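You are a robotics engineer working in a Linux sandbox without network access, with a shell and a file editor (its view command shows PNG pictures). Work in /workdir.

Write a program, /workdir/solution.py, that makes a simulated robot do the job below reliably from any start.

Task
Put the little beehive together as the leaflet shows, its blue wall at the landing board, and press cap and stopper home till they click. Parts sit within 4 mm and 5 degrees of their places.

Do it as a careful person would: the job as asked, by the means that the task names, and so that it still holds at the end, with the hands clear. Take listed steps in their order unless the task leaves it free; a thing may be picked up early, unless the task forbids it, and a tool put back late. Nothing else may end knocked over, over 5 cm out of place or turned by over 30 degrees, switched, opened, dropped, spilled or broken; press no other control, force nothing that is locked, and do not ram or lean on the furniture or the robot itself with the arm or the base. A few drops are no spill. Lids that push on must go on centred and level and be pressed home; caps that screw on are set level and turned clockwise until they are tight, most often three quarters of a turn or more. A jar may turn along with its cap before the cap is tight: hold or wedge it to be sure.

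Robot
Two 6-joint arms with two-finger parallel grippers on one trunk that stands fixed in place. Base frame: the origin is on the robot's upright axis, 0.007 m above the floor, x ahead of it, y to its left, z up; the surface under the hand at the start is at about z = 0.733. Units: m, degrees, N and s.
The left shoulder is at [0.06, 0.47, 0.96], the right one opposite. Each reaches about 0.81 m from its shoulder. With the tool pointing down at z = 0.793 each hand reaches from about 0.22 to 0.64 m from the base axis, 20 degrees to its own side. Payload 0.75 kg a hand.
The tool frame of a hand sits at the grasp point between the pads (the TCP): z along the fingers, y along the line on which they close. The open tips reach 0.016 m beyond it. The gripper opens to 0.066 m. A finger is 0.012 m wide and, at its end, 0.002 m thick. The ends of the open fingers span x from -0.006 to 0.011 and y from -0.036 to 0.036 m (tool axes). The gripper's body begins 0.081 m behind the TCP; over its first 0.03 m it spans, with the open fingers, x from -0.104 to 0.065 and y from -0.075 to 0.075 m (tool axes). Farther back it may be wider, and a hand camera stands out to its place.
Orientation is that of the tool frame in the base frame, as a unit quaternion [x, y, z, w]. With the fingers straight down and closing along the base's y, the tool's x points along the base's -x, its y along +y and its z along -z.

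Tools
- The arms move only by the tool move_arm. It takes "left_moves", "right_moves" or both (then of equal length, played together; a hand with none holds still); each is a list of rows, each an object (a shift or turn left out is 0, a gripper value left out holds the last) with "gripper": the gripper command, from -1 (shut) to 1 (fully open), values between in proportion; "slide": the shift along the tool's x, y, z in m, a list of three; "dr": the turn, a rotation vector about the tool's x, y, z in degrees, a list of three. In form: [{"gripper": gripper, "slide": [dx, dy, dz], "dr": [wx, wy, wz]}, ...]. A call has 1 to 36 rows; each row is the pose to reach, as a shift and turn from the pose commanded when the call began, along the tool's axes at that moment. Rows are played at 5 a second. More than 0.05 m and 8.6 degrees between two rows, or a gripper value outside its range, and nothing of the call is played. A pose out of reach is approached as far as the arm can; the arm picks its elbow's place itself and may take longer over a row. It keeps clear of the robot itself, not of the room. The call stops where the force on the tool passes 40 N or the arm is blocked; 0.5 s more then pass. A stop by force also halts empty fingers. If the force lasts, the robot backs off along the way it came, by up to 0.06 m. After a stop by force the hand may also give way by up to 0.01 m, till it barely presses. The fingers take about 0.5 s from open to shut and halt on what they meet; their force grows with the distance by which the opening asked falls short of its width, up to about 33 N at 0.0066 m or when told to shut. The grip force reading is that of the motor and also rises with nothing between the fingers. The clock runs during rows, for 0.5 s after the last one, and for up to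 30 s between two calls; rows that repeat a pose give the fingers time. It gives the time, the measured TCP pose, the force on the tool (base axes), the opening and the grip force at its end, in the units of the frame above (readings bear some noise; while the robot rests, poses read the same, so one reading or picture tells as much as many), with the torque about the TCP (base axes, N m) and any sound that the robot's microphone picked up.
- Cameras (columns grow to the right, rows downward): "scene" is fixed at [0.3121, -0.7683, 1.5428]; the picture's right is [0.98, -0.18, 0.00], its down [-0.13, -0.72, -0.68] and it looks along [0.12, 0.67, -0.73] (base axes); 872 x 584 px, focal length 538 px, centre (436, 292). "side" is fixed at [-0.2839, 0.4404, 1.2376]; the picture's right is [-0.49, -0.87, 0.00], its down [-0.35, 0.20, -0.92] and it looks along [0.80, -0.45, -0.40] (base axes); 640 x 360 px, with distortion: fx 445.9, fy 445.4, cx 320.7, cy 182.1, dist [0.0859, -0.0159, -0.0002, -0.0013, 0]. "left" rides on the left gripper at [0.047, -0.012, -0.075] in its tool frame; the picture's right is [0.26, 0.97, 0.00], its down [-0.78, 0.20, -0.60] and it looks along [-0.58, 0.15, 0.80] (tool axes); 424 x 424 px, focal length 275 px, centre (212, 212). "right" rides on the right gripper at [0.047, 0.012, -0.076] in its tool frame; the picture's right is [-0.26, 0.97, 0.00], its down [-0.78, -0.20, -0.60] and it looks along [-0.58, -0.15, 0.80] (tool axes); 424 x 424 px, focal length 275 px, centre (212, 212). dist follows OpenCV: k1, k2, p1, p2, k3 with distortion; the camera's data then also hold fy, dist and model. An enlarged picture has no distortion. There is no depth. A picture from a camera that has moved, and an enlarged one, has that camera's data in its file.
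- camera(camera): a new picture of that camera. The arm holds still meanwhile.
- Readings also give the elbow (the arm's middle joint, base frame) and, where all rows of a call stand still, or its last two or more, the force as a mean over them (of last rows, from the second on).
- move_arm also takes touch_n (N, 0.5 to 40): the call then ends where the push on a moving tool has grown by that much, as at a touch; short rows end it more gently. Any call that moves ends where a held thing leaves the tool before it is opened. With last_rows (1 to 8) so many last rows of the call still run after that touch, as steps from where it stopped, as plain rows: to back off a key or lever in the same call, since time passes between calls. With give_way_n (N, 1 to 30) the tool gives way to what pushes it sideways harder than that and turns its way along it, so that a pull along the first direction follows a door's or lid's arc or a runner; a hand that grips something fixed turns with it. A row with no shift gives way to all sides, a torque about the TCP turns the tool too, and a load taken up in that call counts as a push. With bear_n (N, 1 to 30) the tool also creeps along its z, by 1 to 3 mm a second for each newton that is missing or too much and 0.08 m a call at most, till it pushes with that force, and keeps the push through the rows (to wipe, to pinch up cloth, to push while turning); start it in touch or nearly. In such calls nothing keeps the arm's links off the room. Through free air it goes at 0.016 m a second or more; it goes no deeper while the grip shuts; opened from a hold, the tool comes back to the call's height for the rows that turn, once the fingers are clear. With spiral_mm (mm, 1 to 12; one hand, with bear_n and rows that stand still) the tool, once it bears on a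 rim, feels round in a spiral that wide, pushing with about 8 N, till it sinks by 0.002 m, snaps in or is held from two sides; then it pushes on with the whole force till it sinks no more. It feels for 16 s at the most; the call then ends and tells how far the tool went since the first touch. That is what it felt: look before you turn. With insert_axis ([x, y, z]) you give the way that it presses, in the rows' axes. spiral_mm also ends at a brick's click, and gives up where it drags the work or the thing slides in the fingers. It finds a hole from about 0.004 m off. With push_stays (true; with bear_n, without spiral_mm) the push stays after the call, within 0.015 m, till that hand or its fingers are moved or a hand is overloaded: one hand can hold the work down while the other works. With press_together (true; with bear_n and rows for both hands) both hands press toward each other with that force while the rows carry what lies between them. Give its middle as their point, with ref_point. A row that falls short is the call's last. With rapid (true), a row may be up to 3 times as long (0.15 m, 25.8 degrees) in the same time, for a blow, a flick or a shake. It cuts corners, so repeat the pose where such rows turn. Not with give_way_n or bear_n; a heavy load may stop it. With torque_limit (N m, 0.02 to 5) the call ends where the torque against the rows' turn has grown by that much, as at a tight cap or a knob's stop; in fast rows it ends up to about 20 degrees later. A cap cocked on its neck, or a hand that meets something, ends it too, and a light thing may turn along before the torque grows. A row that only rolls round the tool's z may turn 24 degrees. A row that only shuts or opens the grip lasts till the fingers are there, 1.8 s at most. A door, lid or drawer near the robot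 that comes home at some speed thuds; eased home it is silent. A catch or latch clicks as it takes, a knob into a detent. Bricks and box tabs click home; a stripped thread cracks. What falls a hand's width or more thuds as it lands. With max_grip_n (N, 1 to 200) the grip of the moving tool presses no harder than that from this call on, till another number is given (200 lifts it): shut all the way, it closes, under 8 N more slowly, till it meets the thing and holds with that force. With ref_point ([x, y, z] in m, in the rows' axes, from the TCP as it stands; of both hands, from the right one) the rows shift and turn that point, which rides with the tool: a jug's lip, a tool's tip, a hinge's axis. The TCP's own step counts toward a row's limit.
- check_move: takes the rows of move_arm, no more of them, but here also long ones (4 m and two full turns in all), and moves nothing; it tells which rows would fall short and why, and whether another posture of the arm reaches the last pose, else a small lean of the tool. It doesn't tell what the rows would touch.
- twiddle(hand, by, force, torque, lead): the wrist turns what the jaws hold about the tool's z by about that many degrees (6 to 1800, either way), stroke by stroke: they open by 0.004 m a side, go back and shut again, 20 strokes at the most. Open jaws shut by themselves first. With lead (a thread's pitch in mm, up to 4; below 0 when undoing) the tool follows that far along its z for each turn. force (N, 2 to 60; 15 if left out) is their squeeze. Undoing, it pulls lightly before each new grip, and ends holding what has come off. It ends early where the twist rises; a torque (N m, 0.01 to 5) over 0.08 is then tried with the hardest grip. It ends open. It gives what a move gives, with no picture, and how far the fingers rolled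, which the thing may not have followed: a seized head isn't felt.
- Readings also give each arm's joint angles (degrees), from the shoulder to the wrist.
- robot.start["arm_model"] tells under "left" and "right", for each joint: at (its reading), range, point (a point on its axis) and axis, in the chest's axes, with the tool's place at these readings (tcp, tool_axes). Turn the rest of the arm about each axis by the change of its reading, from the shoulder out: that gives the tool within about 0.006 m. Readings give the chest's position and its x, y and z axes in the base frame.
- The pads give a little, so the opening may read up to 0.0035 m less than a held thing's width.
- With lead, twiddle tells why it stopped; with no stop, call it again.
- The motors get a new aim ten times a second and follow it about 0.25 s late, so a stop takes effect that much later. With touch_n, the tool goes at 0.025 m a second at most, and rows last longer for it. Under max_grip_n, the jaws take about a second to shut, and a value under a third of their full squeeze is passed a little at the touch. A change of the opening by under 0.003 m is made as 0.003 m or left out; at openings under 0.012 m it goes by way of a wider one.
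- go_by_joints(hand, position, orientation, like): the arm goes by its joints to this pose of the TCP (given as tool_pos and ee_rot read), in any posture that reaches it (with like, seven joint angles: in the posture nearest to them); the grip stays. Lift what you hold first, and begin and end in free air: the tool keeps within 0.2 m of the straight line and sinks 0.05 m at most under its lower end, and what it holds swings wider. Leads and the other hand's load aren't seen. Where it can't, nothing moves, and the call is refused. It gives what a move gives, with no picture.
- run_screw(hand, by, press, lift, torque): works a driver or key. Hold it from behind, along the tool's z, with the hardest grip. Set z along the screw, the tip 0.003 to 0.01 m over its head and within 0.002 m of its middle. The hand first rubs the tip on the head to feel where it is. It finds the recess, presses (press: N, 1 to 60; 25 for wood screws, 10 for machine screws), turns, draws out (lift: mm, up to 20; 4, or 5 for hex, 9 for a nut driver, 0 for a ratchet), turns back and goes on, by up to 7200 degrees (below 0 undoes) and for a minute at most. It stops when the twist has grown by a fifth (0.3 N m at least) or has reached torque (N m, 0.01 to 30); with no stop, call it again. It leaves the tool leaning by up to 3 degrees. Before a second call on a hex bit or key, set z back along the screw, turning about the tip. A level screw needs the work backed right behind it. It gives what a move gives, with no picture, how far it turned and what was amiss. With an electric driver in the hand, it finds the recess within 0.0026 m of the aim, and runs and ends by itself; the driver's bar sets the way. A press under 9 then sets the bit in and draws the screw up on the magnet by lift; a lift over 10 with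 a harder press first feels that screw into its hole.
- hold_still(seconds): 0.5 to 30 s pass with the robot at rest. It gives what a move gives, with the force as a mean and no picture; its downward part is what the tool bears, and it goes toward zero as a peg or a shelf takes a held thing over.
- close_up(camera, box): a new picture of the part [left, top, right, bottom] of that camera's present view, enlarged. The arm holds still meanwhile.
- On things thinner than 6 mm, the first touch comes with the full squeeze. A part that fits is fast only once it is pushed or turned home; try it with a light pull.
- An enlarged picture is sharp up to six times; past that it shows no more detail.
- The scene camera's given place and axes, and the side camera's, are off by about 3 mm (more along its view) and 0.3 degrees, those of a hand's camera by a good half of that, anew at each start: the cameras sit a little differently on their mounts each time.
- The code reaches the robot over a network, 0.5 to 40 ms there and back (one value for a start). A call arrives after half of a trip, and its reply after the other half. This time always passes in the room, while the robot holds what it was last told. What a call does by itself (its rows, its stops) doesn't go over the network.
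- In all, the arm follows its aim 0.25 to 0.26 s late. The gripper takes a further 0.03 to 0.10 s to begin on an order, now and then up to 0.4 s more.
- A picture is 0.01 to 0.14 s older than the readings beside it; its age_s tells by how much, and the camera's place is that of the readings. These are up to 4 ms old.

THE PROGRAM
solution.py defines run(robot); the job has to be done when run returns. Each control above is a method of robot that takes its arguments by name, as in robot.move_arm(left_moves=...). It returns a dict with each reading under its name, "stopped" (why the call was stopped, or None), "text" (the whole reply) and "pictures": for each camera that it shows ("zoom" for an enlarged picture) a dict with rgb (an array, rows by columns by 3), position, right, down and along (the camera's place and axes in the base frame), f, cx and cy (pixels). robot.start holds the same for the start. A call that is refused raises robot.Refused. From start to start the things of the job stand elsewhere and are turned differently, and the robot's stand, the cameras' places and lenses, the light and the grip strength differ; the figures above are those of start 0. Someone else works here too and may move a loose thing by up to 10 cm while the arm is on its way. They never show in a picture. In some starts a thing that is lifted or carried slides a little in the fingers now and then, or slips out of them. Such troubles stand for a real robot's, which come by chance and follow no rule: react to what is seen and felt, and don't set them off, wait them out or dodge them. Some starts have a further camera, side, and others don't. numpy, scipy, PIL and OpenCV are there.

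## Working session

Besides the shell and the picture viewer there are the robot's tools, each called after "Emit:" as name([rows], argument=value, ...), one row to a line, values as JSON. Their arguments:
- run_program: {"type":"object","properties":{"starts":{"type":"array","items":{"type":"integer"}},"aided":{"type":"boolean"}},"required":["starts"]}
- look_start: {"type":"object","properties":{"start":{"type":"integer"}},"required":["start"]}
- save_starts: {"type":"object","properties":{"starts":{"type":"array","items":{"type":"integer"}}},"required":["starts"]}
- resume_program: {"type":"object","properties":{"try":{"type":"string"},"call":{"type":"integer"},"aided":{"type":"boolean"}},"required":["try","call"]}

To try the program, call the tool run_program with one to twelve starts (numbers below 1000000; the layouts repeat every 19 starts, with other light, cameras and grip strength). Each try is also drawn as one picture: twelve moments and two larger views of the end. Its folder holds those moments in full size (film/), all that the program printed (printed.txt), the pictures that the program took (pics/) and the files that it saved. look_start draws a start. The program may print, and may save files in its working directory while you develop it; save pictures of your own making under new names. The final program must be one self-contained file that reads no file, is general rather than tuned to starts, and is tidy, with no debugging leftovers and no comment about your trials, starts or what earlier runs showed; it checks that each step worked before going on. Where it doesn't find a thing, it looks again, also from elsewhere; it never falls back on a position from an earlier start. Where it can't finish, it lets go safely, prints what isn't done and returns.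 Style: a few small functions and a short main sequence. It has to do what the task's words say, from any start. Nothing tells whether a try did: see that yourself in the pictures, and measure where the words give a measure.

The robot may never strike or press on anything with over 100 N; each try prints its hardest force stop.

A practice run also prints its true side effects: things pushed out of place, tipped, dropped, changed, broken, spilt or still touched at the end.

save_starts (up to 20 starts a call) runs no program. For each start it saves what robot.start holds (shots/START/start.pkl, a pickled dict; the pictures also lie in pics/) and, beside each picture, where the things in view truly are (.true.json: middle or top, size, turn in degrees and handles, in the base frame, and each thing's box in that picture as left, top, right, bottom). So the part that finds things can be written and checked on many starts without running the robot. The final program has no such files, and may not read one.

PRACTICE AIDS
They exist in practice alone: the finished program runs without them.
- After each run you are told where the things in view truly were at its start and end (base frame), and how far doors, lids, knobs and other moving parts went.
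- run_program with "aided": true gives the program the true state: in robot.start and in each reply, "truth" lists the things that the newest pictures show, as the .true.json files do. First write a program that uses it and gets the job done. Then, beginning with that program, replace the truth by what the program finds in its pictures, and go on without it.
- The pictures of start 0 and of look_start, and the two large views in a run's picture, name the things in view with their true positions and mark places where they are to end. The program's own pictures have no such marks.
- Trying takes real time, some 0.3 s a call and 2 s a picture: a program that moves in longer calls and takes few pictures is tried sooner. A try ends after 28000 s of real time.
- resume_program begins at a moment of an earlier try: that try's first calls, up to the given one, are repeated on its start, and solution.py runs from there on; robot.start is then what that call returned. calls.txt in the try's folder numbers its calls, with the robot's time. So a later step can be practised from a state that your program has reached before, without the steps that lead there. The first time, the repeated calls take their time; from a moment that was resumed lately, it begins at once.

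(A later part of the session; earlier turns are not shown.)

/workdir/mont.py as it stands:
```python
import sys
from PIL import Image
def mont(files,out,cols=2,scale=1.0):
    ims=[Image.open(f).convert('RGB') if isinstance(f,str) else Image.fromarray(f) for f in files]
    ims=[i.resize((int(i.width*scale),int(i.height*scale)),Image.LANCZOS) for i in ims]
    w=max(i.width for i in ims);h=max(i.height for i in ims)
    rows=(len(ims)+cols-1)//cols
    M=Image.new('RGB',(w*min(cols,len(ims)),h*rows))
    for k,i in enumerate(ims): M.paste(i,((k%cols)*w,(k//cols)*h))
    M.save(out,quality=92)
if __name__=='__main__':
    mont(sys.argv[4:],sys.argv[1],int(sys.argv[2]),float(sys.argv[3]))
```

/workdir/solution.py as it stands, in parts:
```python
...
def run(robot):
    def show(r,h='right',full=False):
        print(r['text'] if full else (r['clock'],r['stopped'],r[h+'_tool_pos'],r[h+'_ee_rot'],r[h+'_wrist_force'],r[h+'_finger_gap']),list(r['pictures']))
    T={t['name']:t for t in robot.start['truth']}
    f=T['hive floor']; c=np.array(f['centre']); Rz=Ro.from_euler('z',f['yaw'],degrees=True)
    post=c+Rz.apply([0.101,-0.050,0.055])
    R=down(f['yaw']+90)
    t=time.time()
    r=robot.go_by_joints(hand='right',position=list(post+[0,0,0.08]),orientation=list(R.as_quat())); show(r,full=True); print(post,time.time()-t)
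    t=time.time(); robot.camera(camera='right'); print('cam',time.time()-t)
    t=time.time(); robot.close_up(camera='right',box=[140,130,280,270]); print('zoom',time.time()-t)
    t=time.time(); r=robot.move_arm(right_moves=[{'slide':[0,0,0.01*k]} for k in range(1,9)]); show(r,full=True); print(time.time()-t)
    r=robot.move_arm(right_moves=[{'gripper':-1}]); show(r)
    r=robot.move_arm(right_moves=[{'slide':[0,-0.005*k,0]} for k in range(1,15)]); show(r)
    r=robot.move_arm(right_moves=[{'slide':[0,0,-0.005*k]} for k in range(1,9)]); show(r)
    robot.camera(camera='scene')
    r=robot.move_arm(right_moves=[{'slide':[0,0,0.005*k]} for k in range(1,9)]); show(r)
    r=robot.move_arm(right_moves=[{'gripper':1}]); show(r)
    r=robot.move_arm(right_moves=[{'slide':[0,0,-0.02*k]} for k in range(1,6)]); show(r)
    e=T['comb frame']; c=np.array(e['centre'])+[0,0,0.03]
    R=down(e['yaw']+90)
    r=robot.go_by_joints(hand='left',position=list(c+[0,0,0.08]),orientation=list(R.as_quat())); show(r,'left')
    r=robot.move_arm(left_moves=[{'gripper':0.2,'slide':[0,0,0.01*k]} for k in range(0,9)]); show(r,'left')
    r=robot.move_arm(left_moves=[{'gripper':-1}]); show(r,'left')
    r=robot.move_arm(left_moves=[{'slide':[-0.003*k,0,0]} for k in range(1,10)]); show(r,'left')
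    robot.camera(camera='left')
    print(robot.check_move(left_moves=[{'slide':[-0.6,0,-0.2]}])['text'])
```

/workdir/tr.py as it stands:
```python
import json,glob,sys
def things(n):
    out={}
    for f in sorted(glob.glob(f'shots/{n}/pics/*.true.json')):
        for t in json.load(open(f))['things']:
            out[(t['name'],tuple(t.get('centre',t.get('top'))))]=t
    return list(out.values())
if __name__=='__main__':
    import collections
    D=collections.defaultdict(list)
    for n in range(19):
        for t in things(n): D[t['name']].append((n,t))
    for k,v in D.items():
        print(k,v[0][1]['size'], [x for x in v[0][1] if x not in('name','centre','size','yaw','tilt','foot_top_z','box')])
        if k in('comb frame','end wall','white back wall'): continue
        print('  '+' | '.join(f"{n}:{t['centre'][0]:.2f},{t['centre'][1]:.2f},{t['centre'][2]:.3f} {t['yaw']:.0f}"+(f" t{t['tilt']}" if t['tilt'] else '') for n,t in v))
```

View /workdir/v/a.jpg

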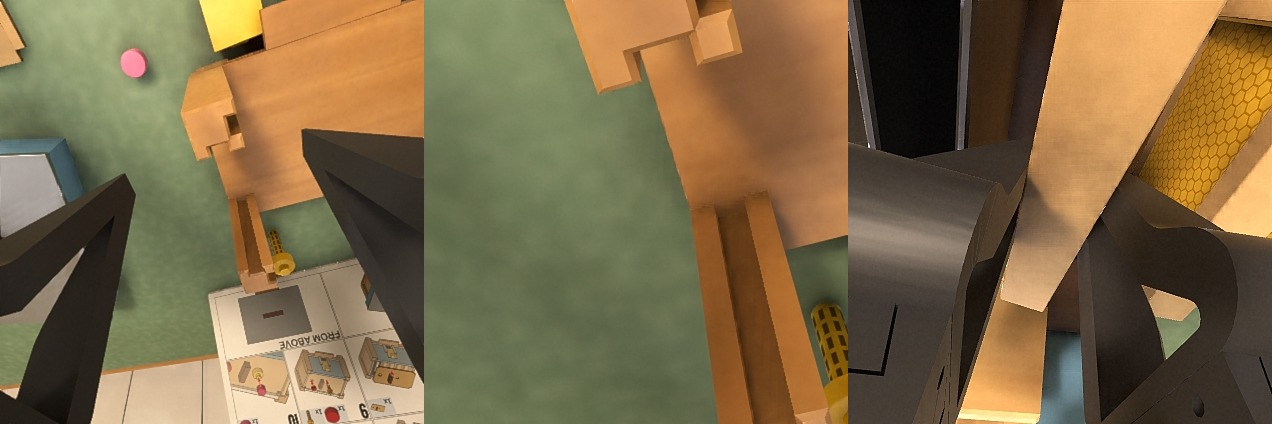

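```bash
mkdir -p /workdir/src; cd /workdir; cat > src/a_geometry.py <<'E'
"""Assembles the little beehive with two arms.

Every part is known as a few convex solids. Their edges are fitted to the pictures, which tells
where the parts and the hands truly are; grasps and ways are planned on the same solids.
"""
import itertools

import cv2
import numpy as np
from scipy.spatial import ConvexHull
from scipy.spatial.transform import Rotation

MM = 0.001
DEG = np.pi / 180
UP = np.array([0.0, 0.0, 1.0])


class Trouble(Exception):
    """A step did not work out."""


# ---------------------------------------------------------------- poses

def pose(position=(0, 0, 0), rotation=None):
    T = np.eye(4)
    T[:3, 3] = position
    if rotation is not None:
        T[:3, :3] = rotation
    return T


def shift(x=0.0, y=0.0, z=0.0):
    """A translation given in millimetres."""
    return pose(np.array([x, y, z], float) * MM)


def turn(axis, degrees):
    i, j = {"x": (1, 2), "y": (2, 0), "z": (0, 1)}[axis]
    T = np.eye(4)
    T[i, i] = T[j, j] = np.cos(degrees * DEG)
    T[j, i] = np.sin(degrees * DEG)
    T[i, j] = -T[j, i]
    return T


def inv(T):
    return pose(-T[:3, :3].T @ T[:3, 3], T[:3, :3].T)


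def apply(T, points):
    return np.asarray(points) @ T[:3, :3].T + T[:3, 3]


def rotvec(R):
    return Rotation.from_matrix(R).as_rotvec()


def motion(twist, pivot):
    """The rigid motion that turns about the pivot by twist[3:] and shifts by twist[:3]."""
    R = cv2.Rodrigues(np.asarray(twist[3:], float))[0]
    return pose(pivot + twist[:3] - R @ pivot, R)


def offset(A, B):
    """Shift and rotation vector, in base axes, that lead from pose A to pose B."""
    return np.r_[B[:3, 3] - A[:3, 3], rotvec(B[:3, :3] @ A[:3, :3].T)]


def nudged(T, twist):
    return motion(np.asarray(twist, float), T[:3, 3]) @ T


def apart(A, B):
    """Distance in millimetres and angle in degrees between two poses."""
    d = offset(A, B)
    return np.linalg.norm(d[:3]) / MM, np.linalg.norm(d[3:]) / DEG


def unit(v):
    return v / (np.linalg.norm(v, axis=-1, keepdims=True) + 1e-12)


def heading(T):
    return np.arctan2(T[1, 0], T[0, 0]) / DEG


# ---------------------------------------------------------------- solids

class Solid:
    """A convex solid of one colour, from corners in millimetres."""

    def __init__(self, corners, paint):
        hull = ConvexHull(np.unique(np.round(np.array(corners, float), 4), axis=0) * MM)
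        self.corners, self.paint = hull.points[hull.vertices], paint
        self.planes = hull.equations[np.unique(hull.equations.round(5) + 0.0, axis=0, return_index=True)[1]]

    def edge_points(self, step=1.5 * MM):
        """Rows of point, tangent, the two face normals and the length of edge it stands for."""
        on = np.abs(self.corners @ self.planes[:, :3].T + self.planes[:, 3]) < 1e-6
        rows = []
        for i, j in zip(*np.nonzero(np.triu(on.astype(int) @ on.T, 1) == 2)):
            a, b = self.corners[i], self.corners[j]
            length = np.linalg.norm(b - a)
            n = max(1, int(length / step))
            rest = np.r_[unit(b - a), self.planes[on[i] & on[j], :3].ravel(), length / n]
            rows.append(np.c_[a + np.outer((np.arange(n) + 0.5) / n, b - a), np.tile(rest, (n, 1))])
        return np.vstack(rows)


def box(x, y, z, paint, bevel=0.0):
    """A box; a single number is a half width, and the bevel takes off its top edges."""
    x, y, z = [(-v, v) if np.isscalar(v) else sorted(v) for v in (x, y, z)]
    b = np.broadcast_to(bevel, 4)
    top = itertools.product((x[0] + b[0], x[1] - b[1]), (y[0] + b[2], y[1] - b[3]), z[1:])
    return Solid([*itertools.product(x, y, (z[0], z[1] - b.max())), *top], paint)


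def disc(radius, z, paint, x=0.0, bevel=0.0):
    rings = [(radius, z[0]), (radius, z[1] - bevel), (radius - bevel, z[1])]
    return Solid([(x + r * np.cos(a), r * np.sin(a), h) for r, h in rings
                  for a in np.arange(24) * 15 * DEG], paint)


class Shape:
    """A rigid set of solids."""

    def __init__(self, solids):
        self.solids = solids
        self.corners = np.vstack([s.corners for s in solids])
        self.low, self.high = self.corners.min(0), self.corners.max(0)
        self.middle, self.radius = (self.low + self.high) / 2, np.linalg.norm(self.high - self.low) / 2
        self.edges = np.vstack([s.edge_points() for s in solids])
        self.rank = np.arange(len(self.edges)) * 0.618034 % 1


class Body:
    """A shape at a pose in the base frame."""

    def __init__(self, name, shape, T):
        self.name, self.shape, self.T = name, shape, T

    @property
    def middle(self):
        return apply(self.T, self.shape.middle)
E
cat > src/c_vision.py <<'E'
# ---------------------------------------------------------------- pictures

def tones(rgb):
    """Brightness and two hue coordinates, on a logarithmic scale."""
    r, g, b = np.moveaxis(np.log(np.asarray(rgb, np.float32) + 10), -1, 0)
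    return np.stack([(r + g + b) / 3, r - g, b - g], -1)


class View:
    """A picture with the pose of its camera."""

    def __init__(self, picture, camera="scene"):
        self.camera, self.rgb, self.f = camera, np.asarray(picture["rgb"]), picture["f"]
        axes = np.array([picture[k] for k in ("right", "down", "along")]).T
        self.T = pose(picture["position"], Rotation.from_matrix(axes).as_matrix())
        self.centre = np.array([picture["cx"], picture["cy"]]) - 0.5
        self.size = np.array(self.rgb.shape[1::-1])
        self.tones = tones(cv2.GaussianBlur(self.rgb.astype(np.float32), (0, 0), 0.8))

    def project(self, points):
        p = (points - self.T[:3, 3]) @ self.T[:3, :3]
        return self.centre + self.f * p[..., :2] / np.maximum(p[..., 2:], 1e-4), p[..., 2]

    def rays(self, pixels):
        """Directions in the base frame, one metre long along the camera's axis."""
        p = (pixels - self.centre) / self.f
        return p @ self.T[:3, :2].T + self.T[:3, 2]

    def shows(self, pixels, border=0):
        return ((pixels >= border) & (pixels <= self.size - 1 - border)).all(-1)

    def sample(self, pixels, image=None):
        return cv2.remap(self.tones if image is None else image, pixels.astype(np.float32), None,
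                         cv2.INTER_LINEAR, borderMode=cv2.BORDER_REPLICATE)


def trace(view, pixels, bodies):
    """What each pixel should show: depth, index of the body, paint and surface normal."""
    n = len(pixels)
    depth, owner, paint, normal = np.full(n, 9.0), np.full(n, -1), np.zeros(n, int), np.zeros((n, 3))
    rays = view.rays(pixels)
    lines = unit(rays)
    for index, body in enumerate(bodies):
        away = body.middle - view.T[:3, 3]
        near = np.nonzero(away @ away - (lines @ away) ** 2 < body.shape.radius ** 2)[0]
        if not len(near):
            continue
        eye, local = apply(inv(body.T), view.T[:3, 3]), (rays[near] @ body.T[:3, :3]).T
        for solid in body.shape.solids:
            slope = solid.planes[:, :3] @ local + 1e-12
            t = -(solid.planes[:, :3] @ eye + solid.planes[:, 3])[:, None] / slope
            entries = np.where(slope < 0, t, -9.0)
            entry = entries.max(0)
            hit = (entry < np.where(slope > 0, t, 9.0).min(0)) & (entry > 0.01) & (entry < depth[near])
            if hit.any():
                at = near[hit]
                depth[at], owner[at], paint[at] = entry[hit], index, PAINTS.index(solid.paint)
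                normal[at] = solid.planes[entries[:, hit].argmax(0), :3] @ body.T[:3, :3].T
    return depth, owner, paint, normal


def facing_edges(view, body, spacing):
    """Points and tangents on the body's creases and outlines, about so many pixels apart."""
    e = body.shape.edges
    sight = unit(apply(inv(body.T), view.T[:3, 3]) - e[:, :3])
    a, b = (sight * e[:, 6:9]).sum(1), (sight * e[:, 9:12]).sum(1)
    crease = (np.minimum(a, b) > 0.1) & ((e[:, 6:9] * e[:, 9:12]).sum(1) < 0.8)
    points = apply(body.T, e[:, :3])
    pixels, depth = view.project(points)
    length = e[:, 12] * view.f / np.maximum(depth, 0.02) * np.linalg.norm(np.cross(sight, e[:, 3:6]), axis=1)
    keep = (crease | (a * b < 0)) & (depth > 0.02) & view.shows(pixels, 4) & (body.shape.rank < length / spacing)
    return points[keep], e[keep, 3:6] @ body.T[:3, :3].T


def visible_edges(view, bodies, others, spacing):
    """Edge points that nothing hides: point, pixel, normal, body index and the paint on both sides."""
    found = [facing_edges(view, body, spacing) for body in bodies]
    points, tangents = np.vstack([f[0] for f in found]), np.vstack([f[1] for f in found])
    index = np.repeat(np.arange(len(bodies)), [len(f[0]) for f in found])
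    pixels, depth = view.project(points)
    across = unit(view.project(points + 1e-4 * tangents)[0] - pixels) @ np.array([[0, 1], [-1, 0]])
    beside = np.vstack([pixels + k * across for k in (-0.1, 0.1, -2.5, 2.5)])
    far, owner, paint, normal = [a.reshape(4, len(points), *a.shape[1:])
                                 for a in trace(view, beside, [*bodies, *others])]
    seen = (far[:2].max(0) > depth - 0.7 * MM) & (owner[:2] == index).any(0)
    differ = ((paint[2] != paint[3]) | ((normal[2] * normal[3]).sum(1) < 0.9)
              | (np.abs(far[0] - far[1]) > 8 * MM))
    keep = seen & differ & (paint != PAINTS.index("robot")).all(0) & (owner[2:] == index).any(0)
    return points[keep], pixels[keep], across[keep], index[keep], paint[2:, keep], (owner[2:] == index)[:, keep]


def likeness(tone, paint):
    """How well colours agree with a paint, from 0 to 1."""
    hue, spread = HUES[paint, :2], HUES[paint, 2:]
    return np.exp(-0.5 * (((tone[..., 1:] - hue) / spread) ** 2).sum(-1))


def edge_peaks(view, pixels, across, paint, own, reach, count=5):
    """The likeliest edges along each normal, as offsets in pixels and weights."""
    steps = np.arange(-reach - 3, reach + 4)
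    line = pixels[:, None] + steps[:, None] * across[:, None]
    along = across[:, None, ::-1] * [1, -1]
    profile = sum(view.sample(line + k * along) for k in (-3, -1.5, 0, 1.5, 3)) / 5
    slope = np.linalg.norm((profile[:, 2:] - profile[:, :-2]) * np.float32([1, 1.5, 1]), axis=2)
    before, here, after = slope[:, 1:-3], slope[:, 2:-2], slope[:, 3:-1]
    weight = here ** 2 / (here ** 2 + 0.05 ** 2) * (0.6 + 0.4 * here / (here + 0.2))
    weight *= (here >= before) & (here > after)
    for side, tone in enumerate((profile[:, :-6], profile[:, 6:])):
        least = np.where(own[side], 0.05, 0.4)[:, None]
        weight *= least + (1 - least) * np.sqrt(likeness(tone, paint[side][:, None]))
    place = steps[3:-3] + np.clip(0.5 * (after - before) / (np.abs(2 * here - before - after) + 1e-6), -0.5, 0.5)
    best = np.argsort(-weight, axis=1)[:, :count]
    return np.take_along_axis(place, best, 1), np.take_along_axis(weight, best, 1)


# ---------------------------------------------------------------- fitting solids to pictures

class Play:
    """How far a group of bodies and views may together lie from where they are thought to be."""

    def __init__(self, members, mm, degrees, pivot=None, axes=None):
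        self.members = members
        self.pivot = members[0].T[:3, 3].copy() if pivot is None else pivot
        spread = np.r_[np.broadcast_to(mm, 3) * MM, np.broadcast_to(degrees, 3) * DEG]
        self.basis = (np.kron(np.eye(2), np.eye(3) if axes is None else axes) * spread)[:, spread > 0]
        self.amount, self.doubt = np.zeros(self.basis.shape[1]), self.basis @ self.basis.T
        self.origins = [m.T for m in members]

    def set(self, amount):
        self.amount = amount
        M = motion(self.basis @ amount, self.pivot)
        for member, origin in zip(self.members, self.origins):
            member.T = M @ origin


def fit(views, bodies, plays, others=(), rounds=3, spacing=7):
    pass
E
python3 - <<'E'
import numpy as np
from PIL import Image
import json
# rough material hues in the scene pictures
a=np.array(Image.open('runs/003_start1/pics/001_zoom.png').convert('RGB')).astype(float)
b=np.array(Image.open('runs/003_start1/pics/002_zoom.png').convert('RGB')).astype(float)
c=np.array(Image.open('runs/003_start8/pics/001_zoom.png').convert('RGB')).astype(float)
d=np.array(Image.open('runs/003_start11/pics/001_zoom.png').convert('RGB')).astype(float)
def t(im,x,y):
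    r,g,bb=np.log(im[y-2:y+3,x-2:x+3].mean((0,1))+10); return '(%.1f %.2f %.2f)'%((r+g+bb)/3,r-g,bb-g)
print('mat',t(a,200,400),t(a,720,330),t(c,150,200),t(c,750,400),t(d,600,200),t(d,500,480))
print('floor',t(a,450,380),t(a,360,480),t(c,450,350),t(c,380,420),t(d,450,350),t(d,330,400))
print('pine',t(b,520,220),t(b,560,160),t(c,230,80),t(d,60,520))
print('blue',t(b,450,220),t(b,560,420),t(c,375,80),t(d,80,390))
print('white',t(b,350,300),t(b,260,330),t(c,30,220),t(d,40,330))
print('rack',t(b,720,420),t(c,100,400),t(d,700,520),t(a,780,160))
print('yellow',t(a,660,60),t(c,20,540),t(d,800,330),t(a,650,205))
print('green',t(a,615,188),t(d,430,550)); print('red',t(a,525,120),t(a,525,135)); print('pink',t(a,503,83),t(a,505,97),t(d,680,470),t(d,680,490))
print('lid',t(a,220,80),t(c,620,540),t(d,740,120), 'skirt',t(a,370,185),t(d,810,250))
E
```

```text
mat (4.3 -0.06 -0.27) (4.8 -0.07 -0.25) (4.9 -0.16 -0.22) (4.5 -0.14 -0.25) (4.3 -0.13 -0.22) (3.6 -0.08 -0.25)
floor (4.5 0.38 -0.53) (4.1 0.38 -0.67) (4.9 0.30 -0.47) (4.7 0.34 -0.58) (4.3 0.32 -0.37) (4.2 0.41 -0.63)
pine (4.2 0.17 -0.30) (5.1 0.23 -0.36) (4.9 0.25 -0.48) (4.7 0.26 -0.38)
blue (5.1 -0.20 0.09) (4.3 -0.12 0.07) (4.6 -0.13 -0.03) (4.4 -0.24 0.10)
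white (5.3 0.09 -0.11) (5.0 0.08 -0.13) (5.4 0.06 -0.11) (4.8 0.10 -0.12)
rack (4.3 0.25 -0.22) (3.7 0.37 -0.39) (4.0 0.33 -0.29) (4.6 0.28 -0.24)
yellow (4.9 0.26 -1.07) (5.1 0.15 -0.97) (4.4 0.26 -1.50) (4.5 0.28 -1.39)
green (4.8 -0.18 -0.31) (4.2 -0.55 -0.49)
red (4.8 0.53 -0.12) (3.7 1.06 -0.30)
pink (5.1 0.44 0.05) (4.2 0.62 0.14) (4.6 0.70 0.21) (3.8 0.63 0.09)
lid (5.0 0.06 -0.09) (5.4 -0.03 0.05) (4.5 0.08 -0.10) skirt (4.1 -0.23 0.01) (4.3 -0.23 0.07)
```

```bash
cd /workdir; python3 - <<'E'
s=open('src/c_vision.py').read()
s=s[:s.index('def fit(')]
s+='''def edge_evidence(view, bodies, plays, others, limit, spacing):
    """For each visible edge point: how the plays move it, the edges found near it and its blur."""
    points, pixels, across, index, paint, own = visible_edges(view, bodies, others, spacing)
    scale = view.f / view.project(points)[1]
    lean = ((pixels - view.centre) * across).sum(1) / view.f
    gain = (across @ view.T[:3, :2].T - np.outer(lean, view.T[:3, 2])) * scale[:, None]
    columns = []
    for play in plays:
        sign = np.array([b in play.members for b in bodies], float)[index] - (view in play.members)
        columns.append(np.c_[gain, np.cross(points - play.pivot, gain)] @ play.basis * sign[:, None])
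    J = np.hstack(columns)
    if not len(J):
        return J, np.zeros((0, 5)), np.zeros((0, 5)), scale, scale, index
    reach = int(np.clip(2.5 * np.percentile(np.linalg.norm(J, axis=1), 85), 4, limit))
    place, weight = edge_peaks(view, pixels, across, paint, own, reach)
    return J, place, weight, np.hypot(0.6, 0.25 * MM * scale), np.full(len(J), reach), index


def best_amounts(J, place, weight, blur, reach, current, draws):
    """Searches the plays' amounts that lay the edge points on found edges."""
    n, trust = J.shape[1], min(0.3, 60 / len(J))
    J, place, weight = J.astype(np.float32), place.astype(np.float32), weight.astype(np.float32)

    def pull(steps, width):
        miss = ((steps.astype(np.float32) @ J.T)[:, None] - place.T) / width.astype(np.float32)
        return weight.T * np.exp(-0.5 * np.minimum(miss * miss, 40))

    def merit(steps, width):
        return trust * np.log(0.1 + pull(steps, width).max(1)).sum(1) - 0.5 * ((current + steps) ** 2).sum(1)

    steps = np.zeros((1, n))
    if draws:
        size = min(1.0, np.median(reach / (np.linalg.norm(J, axis=1) + 1e-6)) / 2)
        trials = np.random.default_rng(0).normal(size=(draws, n)) * size
        steps = np.vstack([steps, trials[np.argsort(-merit(trials, np.maximum(blur, reach / 7)))[:draws // 16]]])
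    for part in (5, 7, 10, 14, 20, 30, 60, 60):
        width = np.maximum(blur, reach / part)
        share = pull(steps, width)
        share /= (share.sum(1, keepdims=True) + 0.1) * np.float32(width ** 2 / trust)
        stiffness = (J.T * share.sum(1)[:, None]) @ J + np.eye(n)
        steps = np.linalg.solve(stiffness, ((share * place.T).sum(1) @ J - current)[..., None])[..., 0]
    k = np.argmax(merit(steps, 1.5 * blur))
    return current + steps[k], np.linalg.inv(stiffness[k]), pull(steps[k:k + 1], 1.5 * blur)[0].max(0)


def fit(views, bodies, plays, others=(), limits=(36, 12, 5), spacing=7):
    """Moves the plays till the bodies' edges lie on those in the views.

    Gives, for each body, the share of its edge points that the pictures bear out, and their number.
    """
    support = {body: (0.0, 0) for body in bodies}
    for limit in limits:
        found = [edge_evidence(view, bodies, plays, others, limit, spacing) for view in views]
        *evidence, index = [np.concatenate(column) for column in zip(*found)]
        if len(index) < 8:
            break
        current = np.concatenate([play.amount for play in plays])
        amounts, doubt, borne = best_amounts(*evidence, current, 6 * limit if limit > 8 else 0)
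        for play in plays:
            n = len(play.amount)
            play.set(amounts[:n])
            play.doubt = play.basis @ doubt[:n, :n] @ play.basis.T
            amounts, doubt = amounts[n:], doubt[n:, n:]
        support = {b: (borne[index == k].sum() / max((index == k).sum(), 1), (index == k).sum())
                   for k, b in enumerate(bodies)}
    return support
'''
open('src/c_vision.py','w').write(s)
E
cat > src/b_parts.py <<'E'
# ---------------------------------------------------------------- the parts (millimetres)

COLOURS = {  # log(red / green), log(blue / green) and their spreads
    "mat": (-0.11, -0.24, 0.08, 0.08), "oak": (0.34, -0.52, 0.09, 0.17), "pine": (0.23, -0.40, 0.08, 0.14),
    "blue": (-0.22, 0.06, 0.15, 0.11), "white": (0.07, -0.13, 0.07, 0.10), "brown": (0.30, -0.27, 0.12, 0.12),
    "yellow": (0.22, -1.25, 0.12, 0.40), "green": (-0.45, -0.40, 0.20, 0.16), "red": (0.95, -0.18, 0.40, 0.15),
    "pink": (0.58, 0.11, 0.20, 0.10), "zinc": (0.03, -0.03, 0.08, 0.12), "black": (0.02, -0.03, 0.10, 0.18),
    "robot": (0.02, -0.03, 0.10, 0.12),
}
PAINTS, HUES = list(COLOURS), np.float32(list(COLOURS.values()))
SIGNS = list(itertools.product((-1, 1), (-1, 1)))


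def floor_shape():
    solids = [box(115, 77, (15, 25), "oak"), box(50, (-104, -77), (17, 22), "oak")]
    solids += [box((95 * s, 115 * s), 77, (0, 15), "oak") for s in (-1, 1)]
    for sx, sy in SIGNS:
        for x, y in (((94, 115), (56, 77)), ((86, 94), (70, 77)), ((108, 115), (48, 56)), ((86, 94), (48, 56))):
            solids.append(box(np.multiply(x, sx), np.multiply(y, sy), (25, 135), "oak"))
    return Shape(solids)
E
cat > build.py <<'E'
import glob,sys
def source(extra=None,main=True):
    fs=[f for f in sorted(glob.glob('/workdir/src/*.py'))]
    return '\n\n'.join(open(f).read().rstrip('\n')+'\n' for f in fs+(extra or []))
if __name__=='__main__':
    open('/workdir/solution.py','w').write(source(sys.argv[1:]))
E
cat > dev.py <<'E'
import glob,json,pickle,time,sys
for _f in sorted(glob.glob('/workdir/src/*.py')): exec(compile(open(_f).read(),_f,'exec'))
from PIL import Image
from mont import mont
from tr import things
np.set_printoptions(precision=2,suppress=True,linewidth=200)
def loadpic(f):
    f=f.replace('.png','');p=json.load(open(f+'.json'));p['rgb']=np.array(Image.open(f+'.png').convert('RGB'));return p
def overlay(view,bodies,others=(),k=1,spacing=3):
    im=cv2.resize(view.rgb,None,fx=k,fy=k,interpolation=cv2.INTER_CUBIC)
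    px=visible_edges(view,bodies,others,spacing)[1]
    for p in (px+0.5)*k-0.5: cv2.circle(im,(int(p[0]*16),int(p[1]*16)),8,(255,0,255),-1,cv2.LINE_AA,4)
    return im
def rectify(view,T,axes,level,ur,vr,s=8,grid=5,gain=1.0):
    """plane picture: axes like 'xy' (u right, v up), third coordinate = level (mm)"""
    i,j=['xyz'.index(a) for a in axes];k=3-i-j
    u=np.arange(ur[0],ur[1],1/s);v=np.arange(vr[1],vr[0],-1/s)
    P=np.zeros((len(v),len(u),3));P[...,i]=u[None];P[...,j]=v[:,None];P[...,k]=level
    px=view.project(apply(T,P*MM))[0].astype(np.float32)
    im=cv2.remap(view.rgb,px,None,cv2.INTER_CUBIC); im=np.clip(im*gain,0,255).astype(np.uint8)
    for a in range(int(np.ceil(ur[0]/grid))*grid,int(ur[1]),grid):
        x=int(round((a-ur[0])*s))
        for b in range(int(np.ceil(vr[0]/grid))*grid,int(vr[1]),grid):
            y=int(round((vr[1]-b)*s)); cv2.drawMarker(im,(x,y),(0,255,255),cv2.MARKER_CROSS,5 if a%(2*grid)==0 and b%(2*grid)==0 else 2)
            if b%(2*grid)==0: cv2.putText(im,str(b),(0,y+4),0,0.4,(255,255,255),1)
        if a%(2*grid)==0: cv2.putText(im,str(a),(x-9,10),0,0.4,(255,255,255),1)
    return im
def truepose(t,shape):
    T=pose(t['centre'])@turn('z',t['yaw'])@pose(-shape.middle); return T
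E
cat > t1.py <<'E'
from dev import *
F=floor_shape(); ims=[]
for n in (1,8,11):
    T,Z=pickle.load(open(f'runs/003_start{n}/z.pkl','rb'))
    v=View(Z[0][1]); b=Body('f',F,truepose(T[0],F)); T0=b.T
    t=time.time(); r=fit([v],[b],[Play([b],6,1)]); print(r.values(),time.time()-t,offset(T0,b.T)*[1e3,1e3,1e3,57,57,57])
    ims.append(overlay(v,[b]))
mont(ims[1:],'v/a.jpg')
E
python3 t1.py
```

```text
dict_values([(np.float64(0.2645506945075299), np.int64(774))]) 0.05595088005065918 [-5.75  6.53  0.41  0.4   0.01 -0.21]
dict_values([(np.float64(0.304344924910679), np.int64(949))]) 0.06683802604675293 [-3.65 -2.27  5.94 -0.02  0.28  0.4 ]
dict_values([(np.float64(0.224779189102293), np.int64(1016))]) 0.07127094268798828 [-0.73 -0.29 -6.77  0.15  0.09 -0.55]
```

View /workdir/v/a.jpg

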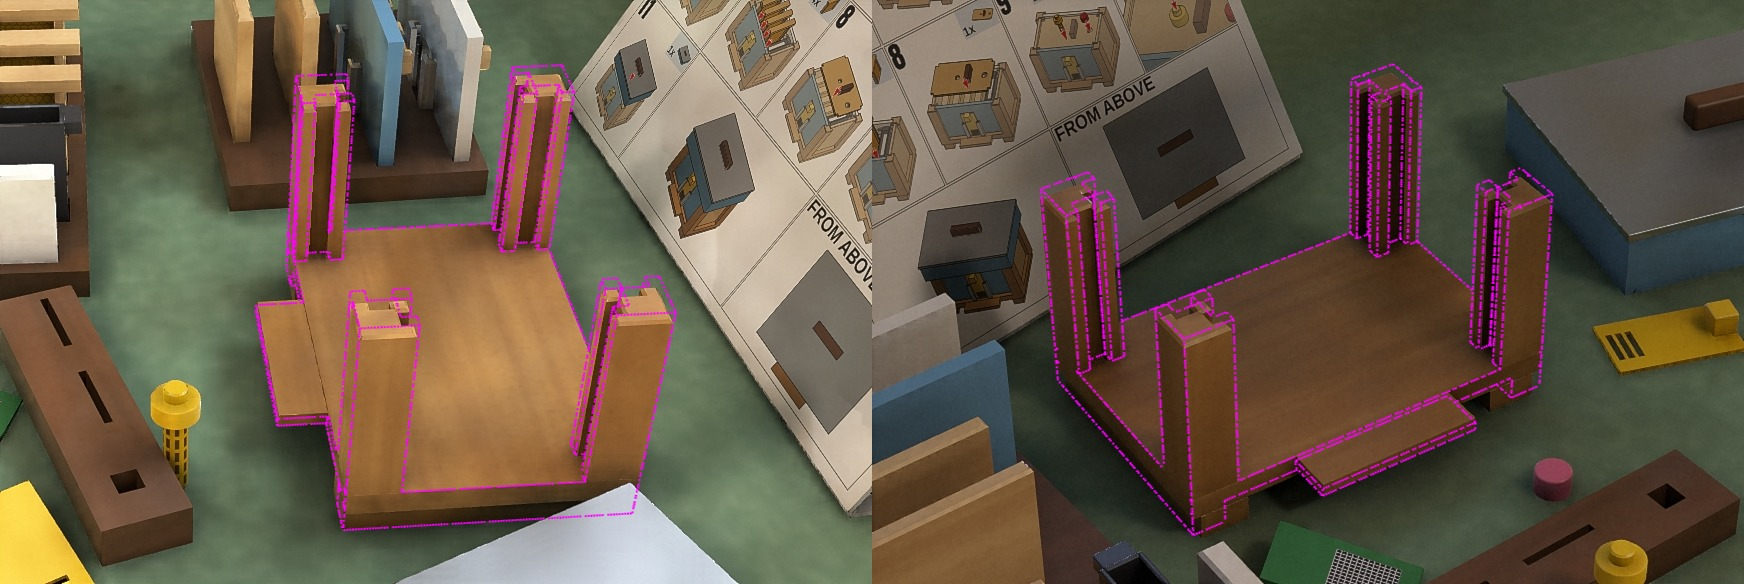

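```bash
cd /workdir; cat > src/d_kinematics.py <<'E'
# ---------------------------------------------------------------- kinematics

UPPER_ARM, FOREARM, HAND_LENGTH, CRANK = 0.3059, 0.3, 0.1998, 11.31 * DEG
LIMITS = np.array([[-175, -104, 11.31, -175, -105, -175], [175, 70, 178, 175, 126, 175]]) * DEG


def about(axis, angles):
    """A stack of rotations about one axis."""
    i, j = {"y": (2, 0), "z": (0, 1)}[axis]
    R = np.broadcast_to(np.eye(3), np.shape(angles) + (3, 3)).copy()
    R[..., i, i] = R[..., j, j] = np.cos(angles)
    R[..., j, i] = np.sin(angles)
    R[..., i, j] = -R[..., j, i]
    return R


def forward(shoulder, q):
    """Tool poses, elbows and wrists for a stack of joint angles."""
    q = np.moveaxis(np.asarray(q), -1, 0)
    waist = about("z", q[0])
    elbow = shoulder + UPPER_ARM * (waist @ about("y", q[1] + CRANK))[..., 2]
    forearm = waist @ about("y", q[1] + q[2])
    wrist = elbow + FOREARM * forearm[..., 2]
    T = np.broadcast_to(np.eye(4), q.shape[1:] + (4, 4)).copy()
    T[..., :3, :3] = forearm @ about("z", q[3]) @ about("y", q[4]) @ about("z", q[5])
    T[..., :3, 3] = wrist + HAND_LENGTH * T[..., :3, 2]
    return T, elbow, wrist


def backward(shoulder, T):
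    """Joint angles, elbow up, for a stack of tool poses; an elbow at its limit means out of reach."""
    w = T[..., :3, 3] - HAND_LENGTH * T[..., :3, 2] - shoulder
    span = (w * w).sum(-1)
    bend = np.arccos(np.clip((span - UPPER_ARM ** 2 - FOREARM ** 2) / (2 * UPPER_ARM * FOREARM), -1, 1))
    q0 = np.arctan2(w[..., 1], w[..., 0])
    q1 = (np.arctan2(np.hypot(w[..., 0], w[..., 1]), w[..., 2]) - CRANK
          - np.arctan2(FOREARM * np.sin(bend), UPPER_ARM + FOREARM * np.cos(bend)))
    R = np.swapaxes(about("z", q0) @ about("y", q1 + bend + CRANK), -1, -2) @ T[..., :3, :3]
    return np.stack([q0, q1, bend + CRANK, np.arctan2(R[..., 1, 2], R[..., 0, 2]),
                     np.arccos(np.clip(R[..., 2, 2], -1, 1)), np.arctan2(R[..., 2, 1], -R[..., 2, 0])], -1)
E
mkdir -p exp; cat > exp/collect.py <<'E'
import pickle
SH={'left':np.array([0.06,0.47,0.96]),'right':np.array([0.06,-0.47,0.96])}
def rd(r,h): return pose(r[h+'_tool_pos'],Rotation.from_quat(r[h+'_ee_rot']).as_matrix())
def run(robot):
    rng=np.random.default_rng(1)
    s=robot.start; TT=s['truth']; log=[]
    tz=TT[0]['foot_top_z'][0]
    for h in ('right','left'):
        aim=rd(s,h); home=aim; mount=inv(aim)@View(s['pictures'][h]).T
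        def go(T):
            nonlocal aim
            qa,qb=backward(SH[h],aim),backward(SH[h],T)
            n=2
            while True:
                P=forward(SH[h],np.linspace(qa,qb,n+1))[0]
                if all(a<45 and b<8 for a,b in map(apart,P[:-1],P[1:])): break
                n+=1
            P=P[1:]
            for k in range(0,n,36):
                rows=[inv(aim)@p for p in P[k:k+36]]
                r=robot.move_arm(**{h+'_moves':[{'slide':D[:3,3].tolist(),'dr':(rotvec(D[:3,:3])/DEG).tolist()} for D in rows]})
                aim=P[k:k+36][-1]
                if r['stopped']: print(r['stopped'])
            return r
        names={'right':['hive floor']*22+['yellow entrance slide','green vent slide','queen cage','crown board','hive roof']*4,
               'left':['hive floor']*14+['blue front wall']*8+['comb frame','black feeder','sugar slab','end wall']*3}[h]
        for name in sorted(names):
            c=np.array([t for t in TT if t['name']==name][0]['centre'])
            for _ in range(5000):
                R=turn('z',rng.uniform(-180,180))@turn('y',180-rng.uniform(0,60))@turn('z',rng.uniform(-180,180))
                d=rng.uniform(0.24,0.36)
                T=pose(c-apply(R@mount,unit(np.array([0,-0.35,1.0]))*d))@R
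                q=backward(SH[h],T)
                if T[2,3]<tz+0.19 or T[0,3]>0.66 or not((q>LIMITS[0]+0.1)&(q<LIMITS[1]-0.05)).all() or q[4]<0.35 or abs(q[3])>1.7: continue
                P=forward(SH[h],np.linspace(backward(SH[h],aim),q,12))[0]
                other=rd(s,'left' if h=='right' else 'right')[:2,3]
                if P[:,2,3].min()>tz+0.18 and np.linalg.norm(P[:,:2,3]-other,axis=1).min()>0.22: break
            else: print('none',name); continue
            r=go(T)
            full=robot.camera(camera=h)['pictures'][h]
            w=110 if name in('hive floor','hive roof','blue front wall','crown board') else 65
            z=robot.close_up(camera=h,box=[212-w,116-w,212+w,116+w])['pictures']['zoom']
            r.pop('truth',0)
            log.append(dict(hand=h,name=name,aim=aim,reply=r,full=full,zoom=z))
        if h=='right':
            s=dict(s); r=go(pose([0.35,-0.45,1.05])@turn('y',180)); s['right_tool_pos']=r['right_tool_pos']
    pickle.dump((TT,log),open('log.pkl','wb'))
E
python3 build.py exp/collect.py
```

```text
(no output)
```

Emit:
run_program(starts=[4,3], aided=true)

```text
start 4: the program ran to its end; ended at 306 s after 232 calls; force stops 0; side effects: none; picture: runs/005_start4/film.png
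truly, at the start (base frame, m): hive floor middle [0.507, -0.066, 0.8], turned -86.0 degrees; blue front wall middle [0.556, 0.206, 0.791], turned -78.0 degrees; white back wall middle [0.605, 0.217, 0.791], turned -78.0 degrees; end wall middle [0.511, 0.196, 0.791], turned -78.0 degrees; end wall middle [0.47, 0.187, 0.791], turned -78.0 degrees; yellow entrance slide middle [0.401, -0.143, 0.735], turned 97.0 degrees; green vent slide middle [0.327, -0.23, 0.735], turned 148.0 degrees; comb frame middle [0.325, 0.352, 0.781], turned -86.0 degrees; comb frame middle [0.329, 0.308, 0.781], turned -86.0 degrees; comb frame middle [0.332, 0.264, 0.781], turned -86.0 degrees; comb frame middle [0.335, 0.22, 0.781], turned -86.0 degrees; black feeder middle [0.338, 0.173, 0.781], turned -86.0 degrees; sugar slab middle [0.341, 0.128, 0.776], turned -86.0 degrees; crown board middle [0.356, -0.412, 0.744], turned -90.0 degrees; queen cage middle [0.663, -0.129, 0.767], turned 139.0 degrees; hive roof middle [0.589, -0.434, 0.766], turned 169.0 degrees
truly, at the end (base frame, m): hive floor middle [0.507, -0.066, 0.8], turned -86.0 degrees; blue front wall middle [0.556, 0.206, 0.791], turned -78.0 degrees; white back wall middle [0.605, 0.217, 0.791], turned -78.0 degrees; end wall middle [0.511, 0.196, 0.791], turned -78.0 degrees; end wall middle [0.47, 0.187, 0.791], turned -78.0 degrees; yellow entrance slide middle [0.401, -0.143, 0.735], turned 97.0 degrees; green vent slide middle [0.327, -0.23, 0.735], turned 148.0 degrees; comb frame middle [0.325, 0.352, 0.781], turned -86.0 degrees; comb frame middle [0.329, 0.308, 0.781], turned -86.0 degrees; comb frame middle [0.332, 0.264, 0.781], turned -86.0 degrees; comb frame middle [0.335, 0.22, 0.781], turned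 -86.0 degrees; black feeder middle [0.338, 0.173, 0.781], turned -86.0 degrees; sugar slab middle [0.341, 0.128, 0.776], turned -86.0 degrees; crown board middle [0.356, -0.412, 0.744], turned -90.0 degrees; queen cage middle [0.663, -0.129, 0.767], turned 139.0 degrees; hive roof middle [0.589, -0.434, 0.766], turned 169.0 degrees

start 3: the program ran to its end; ended at 292 s after 232 calls; force stops 0; side effects: none; picture: runs/005_start3/film.png
truly, at the start (base frame, m): hive floor middle [0.564, -0.085, 0.811], turned -106.0 degrees; blue front wall middle [0.655, 0.182, 0.802], turned -95.0 degrees; white back wall middle [0.705, 0.178, 0.802], turned -95.0 degrees; end wall middle [0.609, 0.186, 0.802], turned -95.0 degrees; end wall middle [0.568, 0.19, 0.802], turned -95.0 degrees; yellow entrance slide middle [0.406, -0.113, 0.746], turned 157.0 degrees; green vent slide middle [0.331, -0.03, 0.789], turned -98.0 degrees; comb frame middle [0.483, 0.328, 0.792], turned -104.0 degrees; comb frame middle [0.472, 0.285, 0.792], turned -104.0 degrees; comb frame middle [0.461, 0.243, 0.792], turned -104.0 degrees; comb frame middle [0.45, 0.2, 0.792], turned -104.0 degrees; black feeder middle [0.556, 0.422, 0.786], turned -48.0 degrees; sugar slab middle [0.427, 0.11, 0.787], turned -104.0 degrees; crown board middle [0.293, -0.352, 0.755], turned -103.0 degrees; queen cage middle [0.275, -0.206, 0.778], turned 87.0 degrees; hive roof middle [0.519, -0.394, 0.777], turned -131.0 degrees
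truly, at the end (base frame, m): hive floor middle [0.564, -0.085, 0.811], turned -106.0 degrees; blue front wall middle [0.655, 0.182, 0.802], turned -95.0 degrees; white back wall middle [0.705, 0.178, 0.802], turned -95.0 degrees; end wall middle [0.609, 0.186, 0.802], turned -95.0 degrees; end wall middle [0.568, 0.19, 0.802], turned -95.0 degrees; yellow entrance slide middle [0.406, -0.113, 0.746], turned 157.0 degrees; green vent slide middle [0.331, -0.03, 0.789], turned -98.0 degrees; comb frame middle [0.483, 0.328, 0.792], turned -104.0 degrees; comb frame middle [0.472, 0.285, 0.792], turned -104.0 degrees; comb frame middle [0.461, 0.243, 0.792], turned -104.0 degrees; comb frame middle [0.45, 0.2, 0.792], turned -104.0 degrees; black feeder middle [0.556, 0.422, 0.786], turned -48.0 degrees; sugar slab middle [0.427, 0.11, 0.787], turned -104.0 degrees; crown board middle [0.293, -0.352, 0.755], turned -103.0 degrees; queen cage middle [0.275, -0.206, 0.778], turned 87.0 degrees; hive roof middle [0.519, -0.394, 0.777], turned -131.0 degrees
```

```bash
cd /workdir; cat > t2.py <<'E'
from dev import *
exec(open('exp/collect.py').read())
F=floor_shape(); ims=[]
S=np.array([1e3]*3+[1/DEG]*3)
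TT,log=pickle.load(open('runs/005_start4/log.pkl','rb'))
for k,e in enumerate(log):
    if e['name']!='hive floor': continue
    h=e['hand'];r=e['reply'];T=rd(r,h)
    v=View(e['full']); b=Body('f',F,truepose(TT[0],F)); hand=Body('h',F,T)
    t=time.time(); s=fit([v],[b],[Play([hand,v],6,3)],limits=(60,30,12,5))
    q=backward(SH[h],T)/DEG; qr=np.delete(r[h+'_joint angles'],2)*([-1,1,1,-1,1,-1] if h=='left' else 1)
    d=offset(T,hand.T)
    if k%2==0: print(h[0],q.round(),'dq%.1f'%abs(q-qr).max(),'trk',(offset(e['aim'],T)*S).round(1),'err',(d*S)[:3].round(1),(d[3:]@T[:3,:3]/DEG).round(1),'%.2f'%s[b][0])
    ims.append(overlay(v,[b]))
mont(ims[::5],'v/a.jpg',4)
E
python3 t2.py
```

```text
r [ 73.  11. 112. -57.  55.  31.] dq0.2 trk [ 1.2  0.9 -3.5 -0.3  0.2 -1. ] err [-3.3 -2.6 -9.5] [-1.6  0.5  2. ] 0.22
r [ 35.  14.  91.   8.  54. -61.] dq0.1 trk [ 0.5  0.6 -6.3 -0.3  0.8 -0.1] err [0.2 3.2 1.7] [ 0.4 -0.7  1.8] 0.22
r [ 52.  27.  65. -12.  69. 137.] dq0.2 trk [ 1.4  0.9 -8.7 -0.6  0.8 -0.2] err [-3.3  2.4 -4. ] [0.8 1.7 1.2] 0.26
r [ 77.  38.  66. -58.  86. -92.] dq0.1 trk [ 0.6 -1.8  1.7  0.1 -0.2 -0.1] err [ 1.1  1.2 -2.8] [ 0.5 -3.4  0.5] 0.28
r [ 30.  49.  27.  18.  93. 169.] dq0.4 trk [-0.5 -0.4 -0.7  0.3  0.4 -0. ] err [-1.9  2.2  2. ] [1.2 1.3 0.9] 0.28
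r [ 39.  16.  76.   1.  75. -41.] dq0.2 trk [ 1.7  0.9 -6.8 -0.5  0.9  0.2] err [-0.   4.3 -1.9] [-0.2 -1.3  0.6] 0.27
r [ 65.  23.  83. -32.  65.  71.] dq0.1 trk [-1.5 -1.4  0.7  0.3  0.1 -0.4] err [-1.8  1.8 -3.2] [-0.7  2.6  2.2] 0.19
r [ 72.  35.  65. -38.  84.  56.] dq0.2 trk [-0.9 -0.4  1.7  0.1  0.2  0.6] err [-2.3  3.  -9.6] [-0.7  2.   0.7] 0.20
r [ 27.  12.  93.  20.  56. -77.] dq0.2 trk [ 1.2  1.3 -6.3  0.   0.8  0.4] err [4.6 4.3 3.3] [ 0.7 -0.7  0.9] 0.22
r [ 75.  37.  70. -50.  74. 152.] dq0.1 trk [ 0.2  1.9  6.   0.7  0.1 -0.1] err [-4.5 -1.7 -2.1] [2.8 2.3 0.3] 0.23
r [  22.   28.   59.   21.   80. -135.] dq0.1 trk [-1.6 -1.3 -1.   0.8  0.5 -0.1] err [0.1 3.7 1.5] [ 1.8 -0.   1.1] 0.26
l [-49.  27.  89.   4.  23. 121.] dq0.2 trk [  1.4   1.3 -11.6   1.    0.8   0.4] err [-5.1 -9.   4.3] [-1.3  0.3 -0.7] 0.21
l [ -77.   45.   48.   39.   74. -130.] dq0.3 trk [ -0.8  -1.1 -17.3   1.6   0.4  -0. ] err [-1.1 -4.5  4.2] [ 0.6  2.7 -0.7] 0.24
l [-26.  54.  30. -34.  87.  91.] dq0.3 trk [ 3.3  1.7  3.2  0.3 -0.7  0.7] err [ 1.4 -9.4 10.7] [-3.6  0.7  0.2] 0.24
l [-48.  23.  82. -13.  41. -66.] dq0.2 trk [  2.5   0.6 -10.    1.3   0.4   0.1] err [ 4.1 -4.6  1.8] [ 1.2 -0.2 -0.4] 0.28
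l [-51.  41.  35.   8.  84.  98.] dq0.1 trk [  1.8  -0.9 -14.4   1.3   0.7   0. ] err [ -5.  -10.8  -2.9] [-2.3  0.4 -0.4] 0.34
l [-20.  27.  89. -60.  65.  25.] dq0.1 trk [ 0.6 -0.7 -8.3  0.4  0.8 -0.5] err [ 4.2 -4.3 -1.7] [-3.  -0.9  0.3] 0.23
l [-62.  33.  68.  19.  55. -82.] dq0.2 trk [ -0.6  -0.5 -13.9   1.4   0.6   0.1] err [ 1.3 -6.5  3.9] [ 1.7  1.3 -0.9] 0.18
```

View /workdir/v/a.jpg

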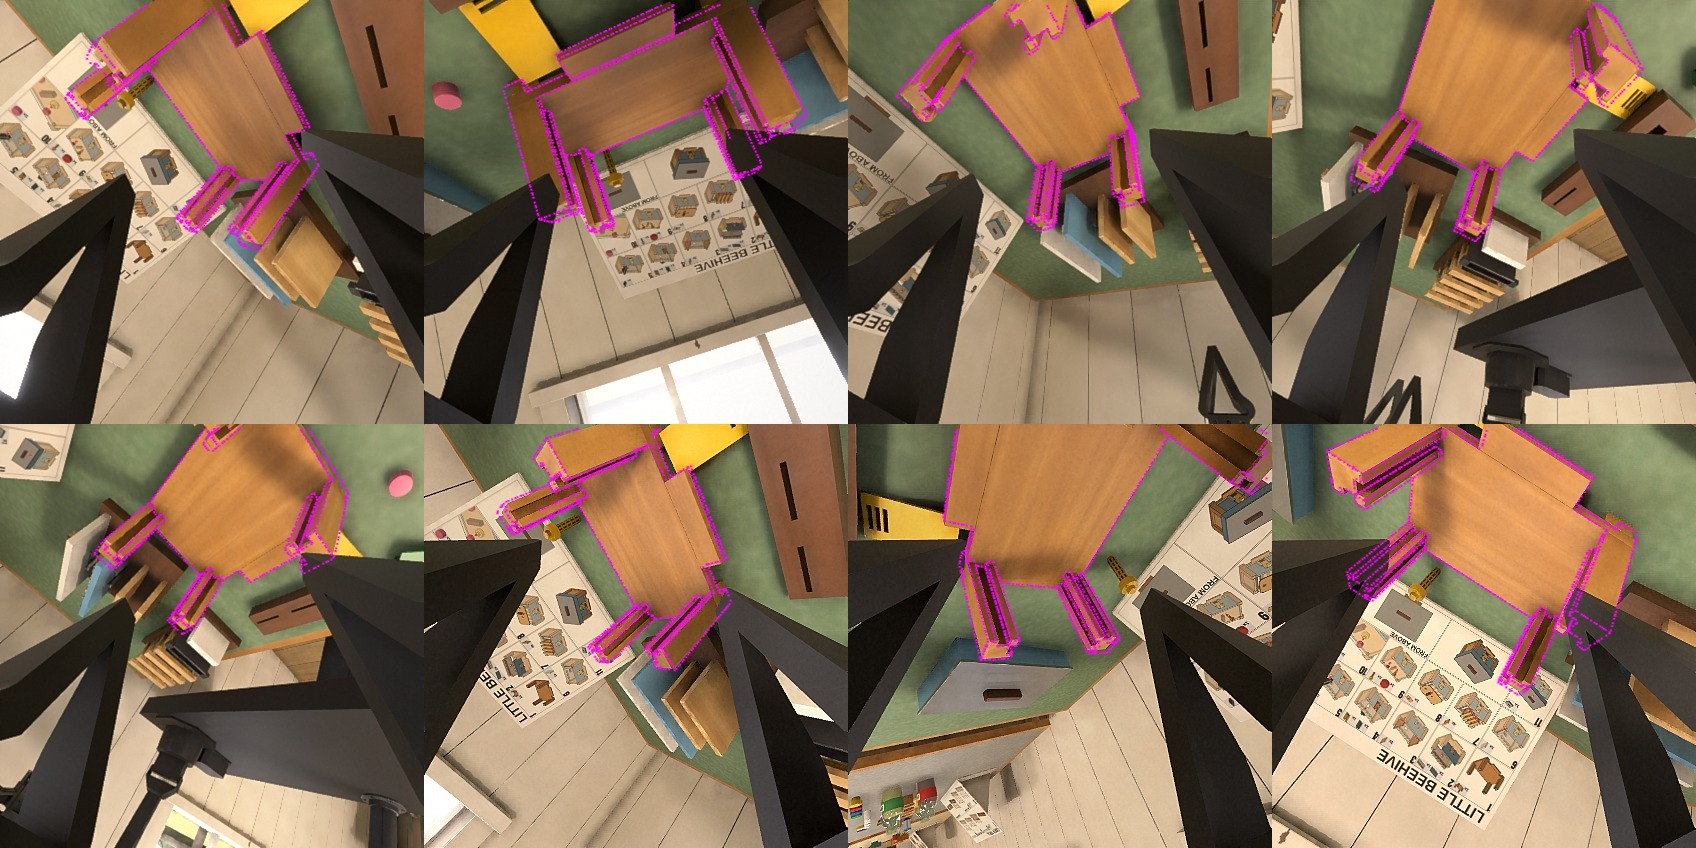

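```bash
cd /workdir; cat > t3.py <<'E'
from dev import *
ims=[]
for n in (4,3):
    TT,log=pickle.load(open(f'runs/005_start{n}/log.pkl','rb'))
    ims+=[e['zoom']['rgb'] for e in log if e['name']=='blue front wall'][:3]
a=np.array(Image.open('runs/003_start8/pics/002_zoom.png').convert('RGB'))[80:504,280:704]
b=np.array(Image.open('runs/003_start8/pics/003_zoom.png').convert('RGB'))[160:,280:704]
mont(ims+[a,b],'v/a.jpg',4)
E
python3 t3.py
```

```text
(no output)
```

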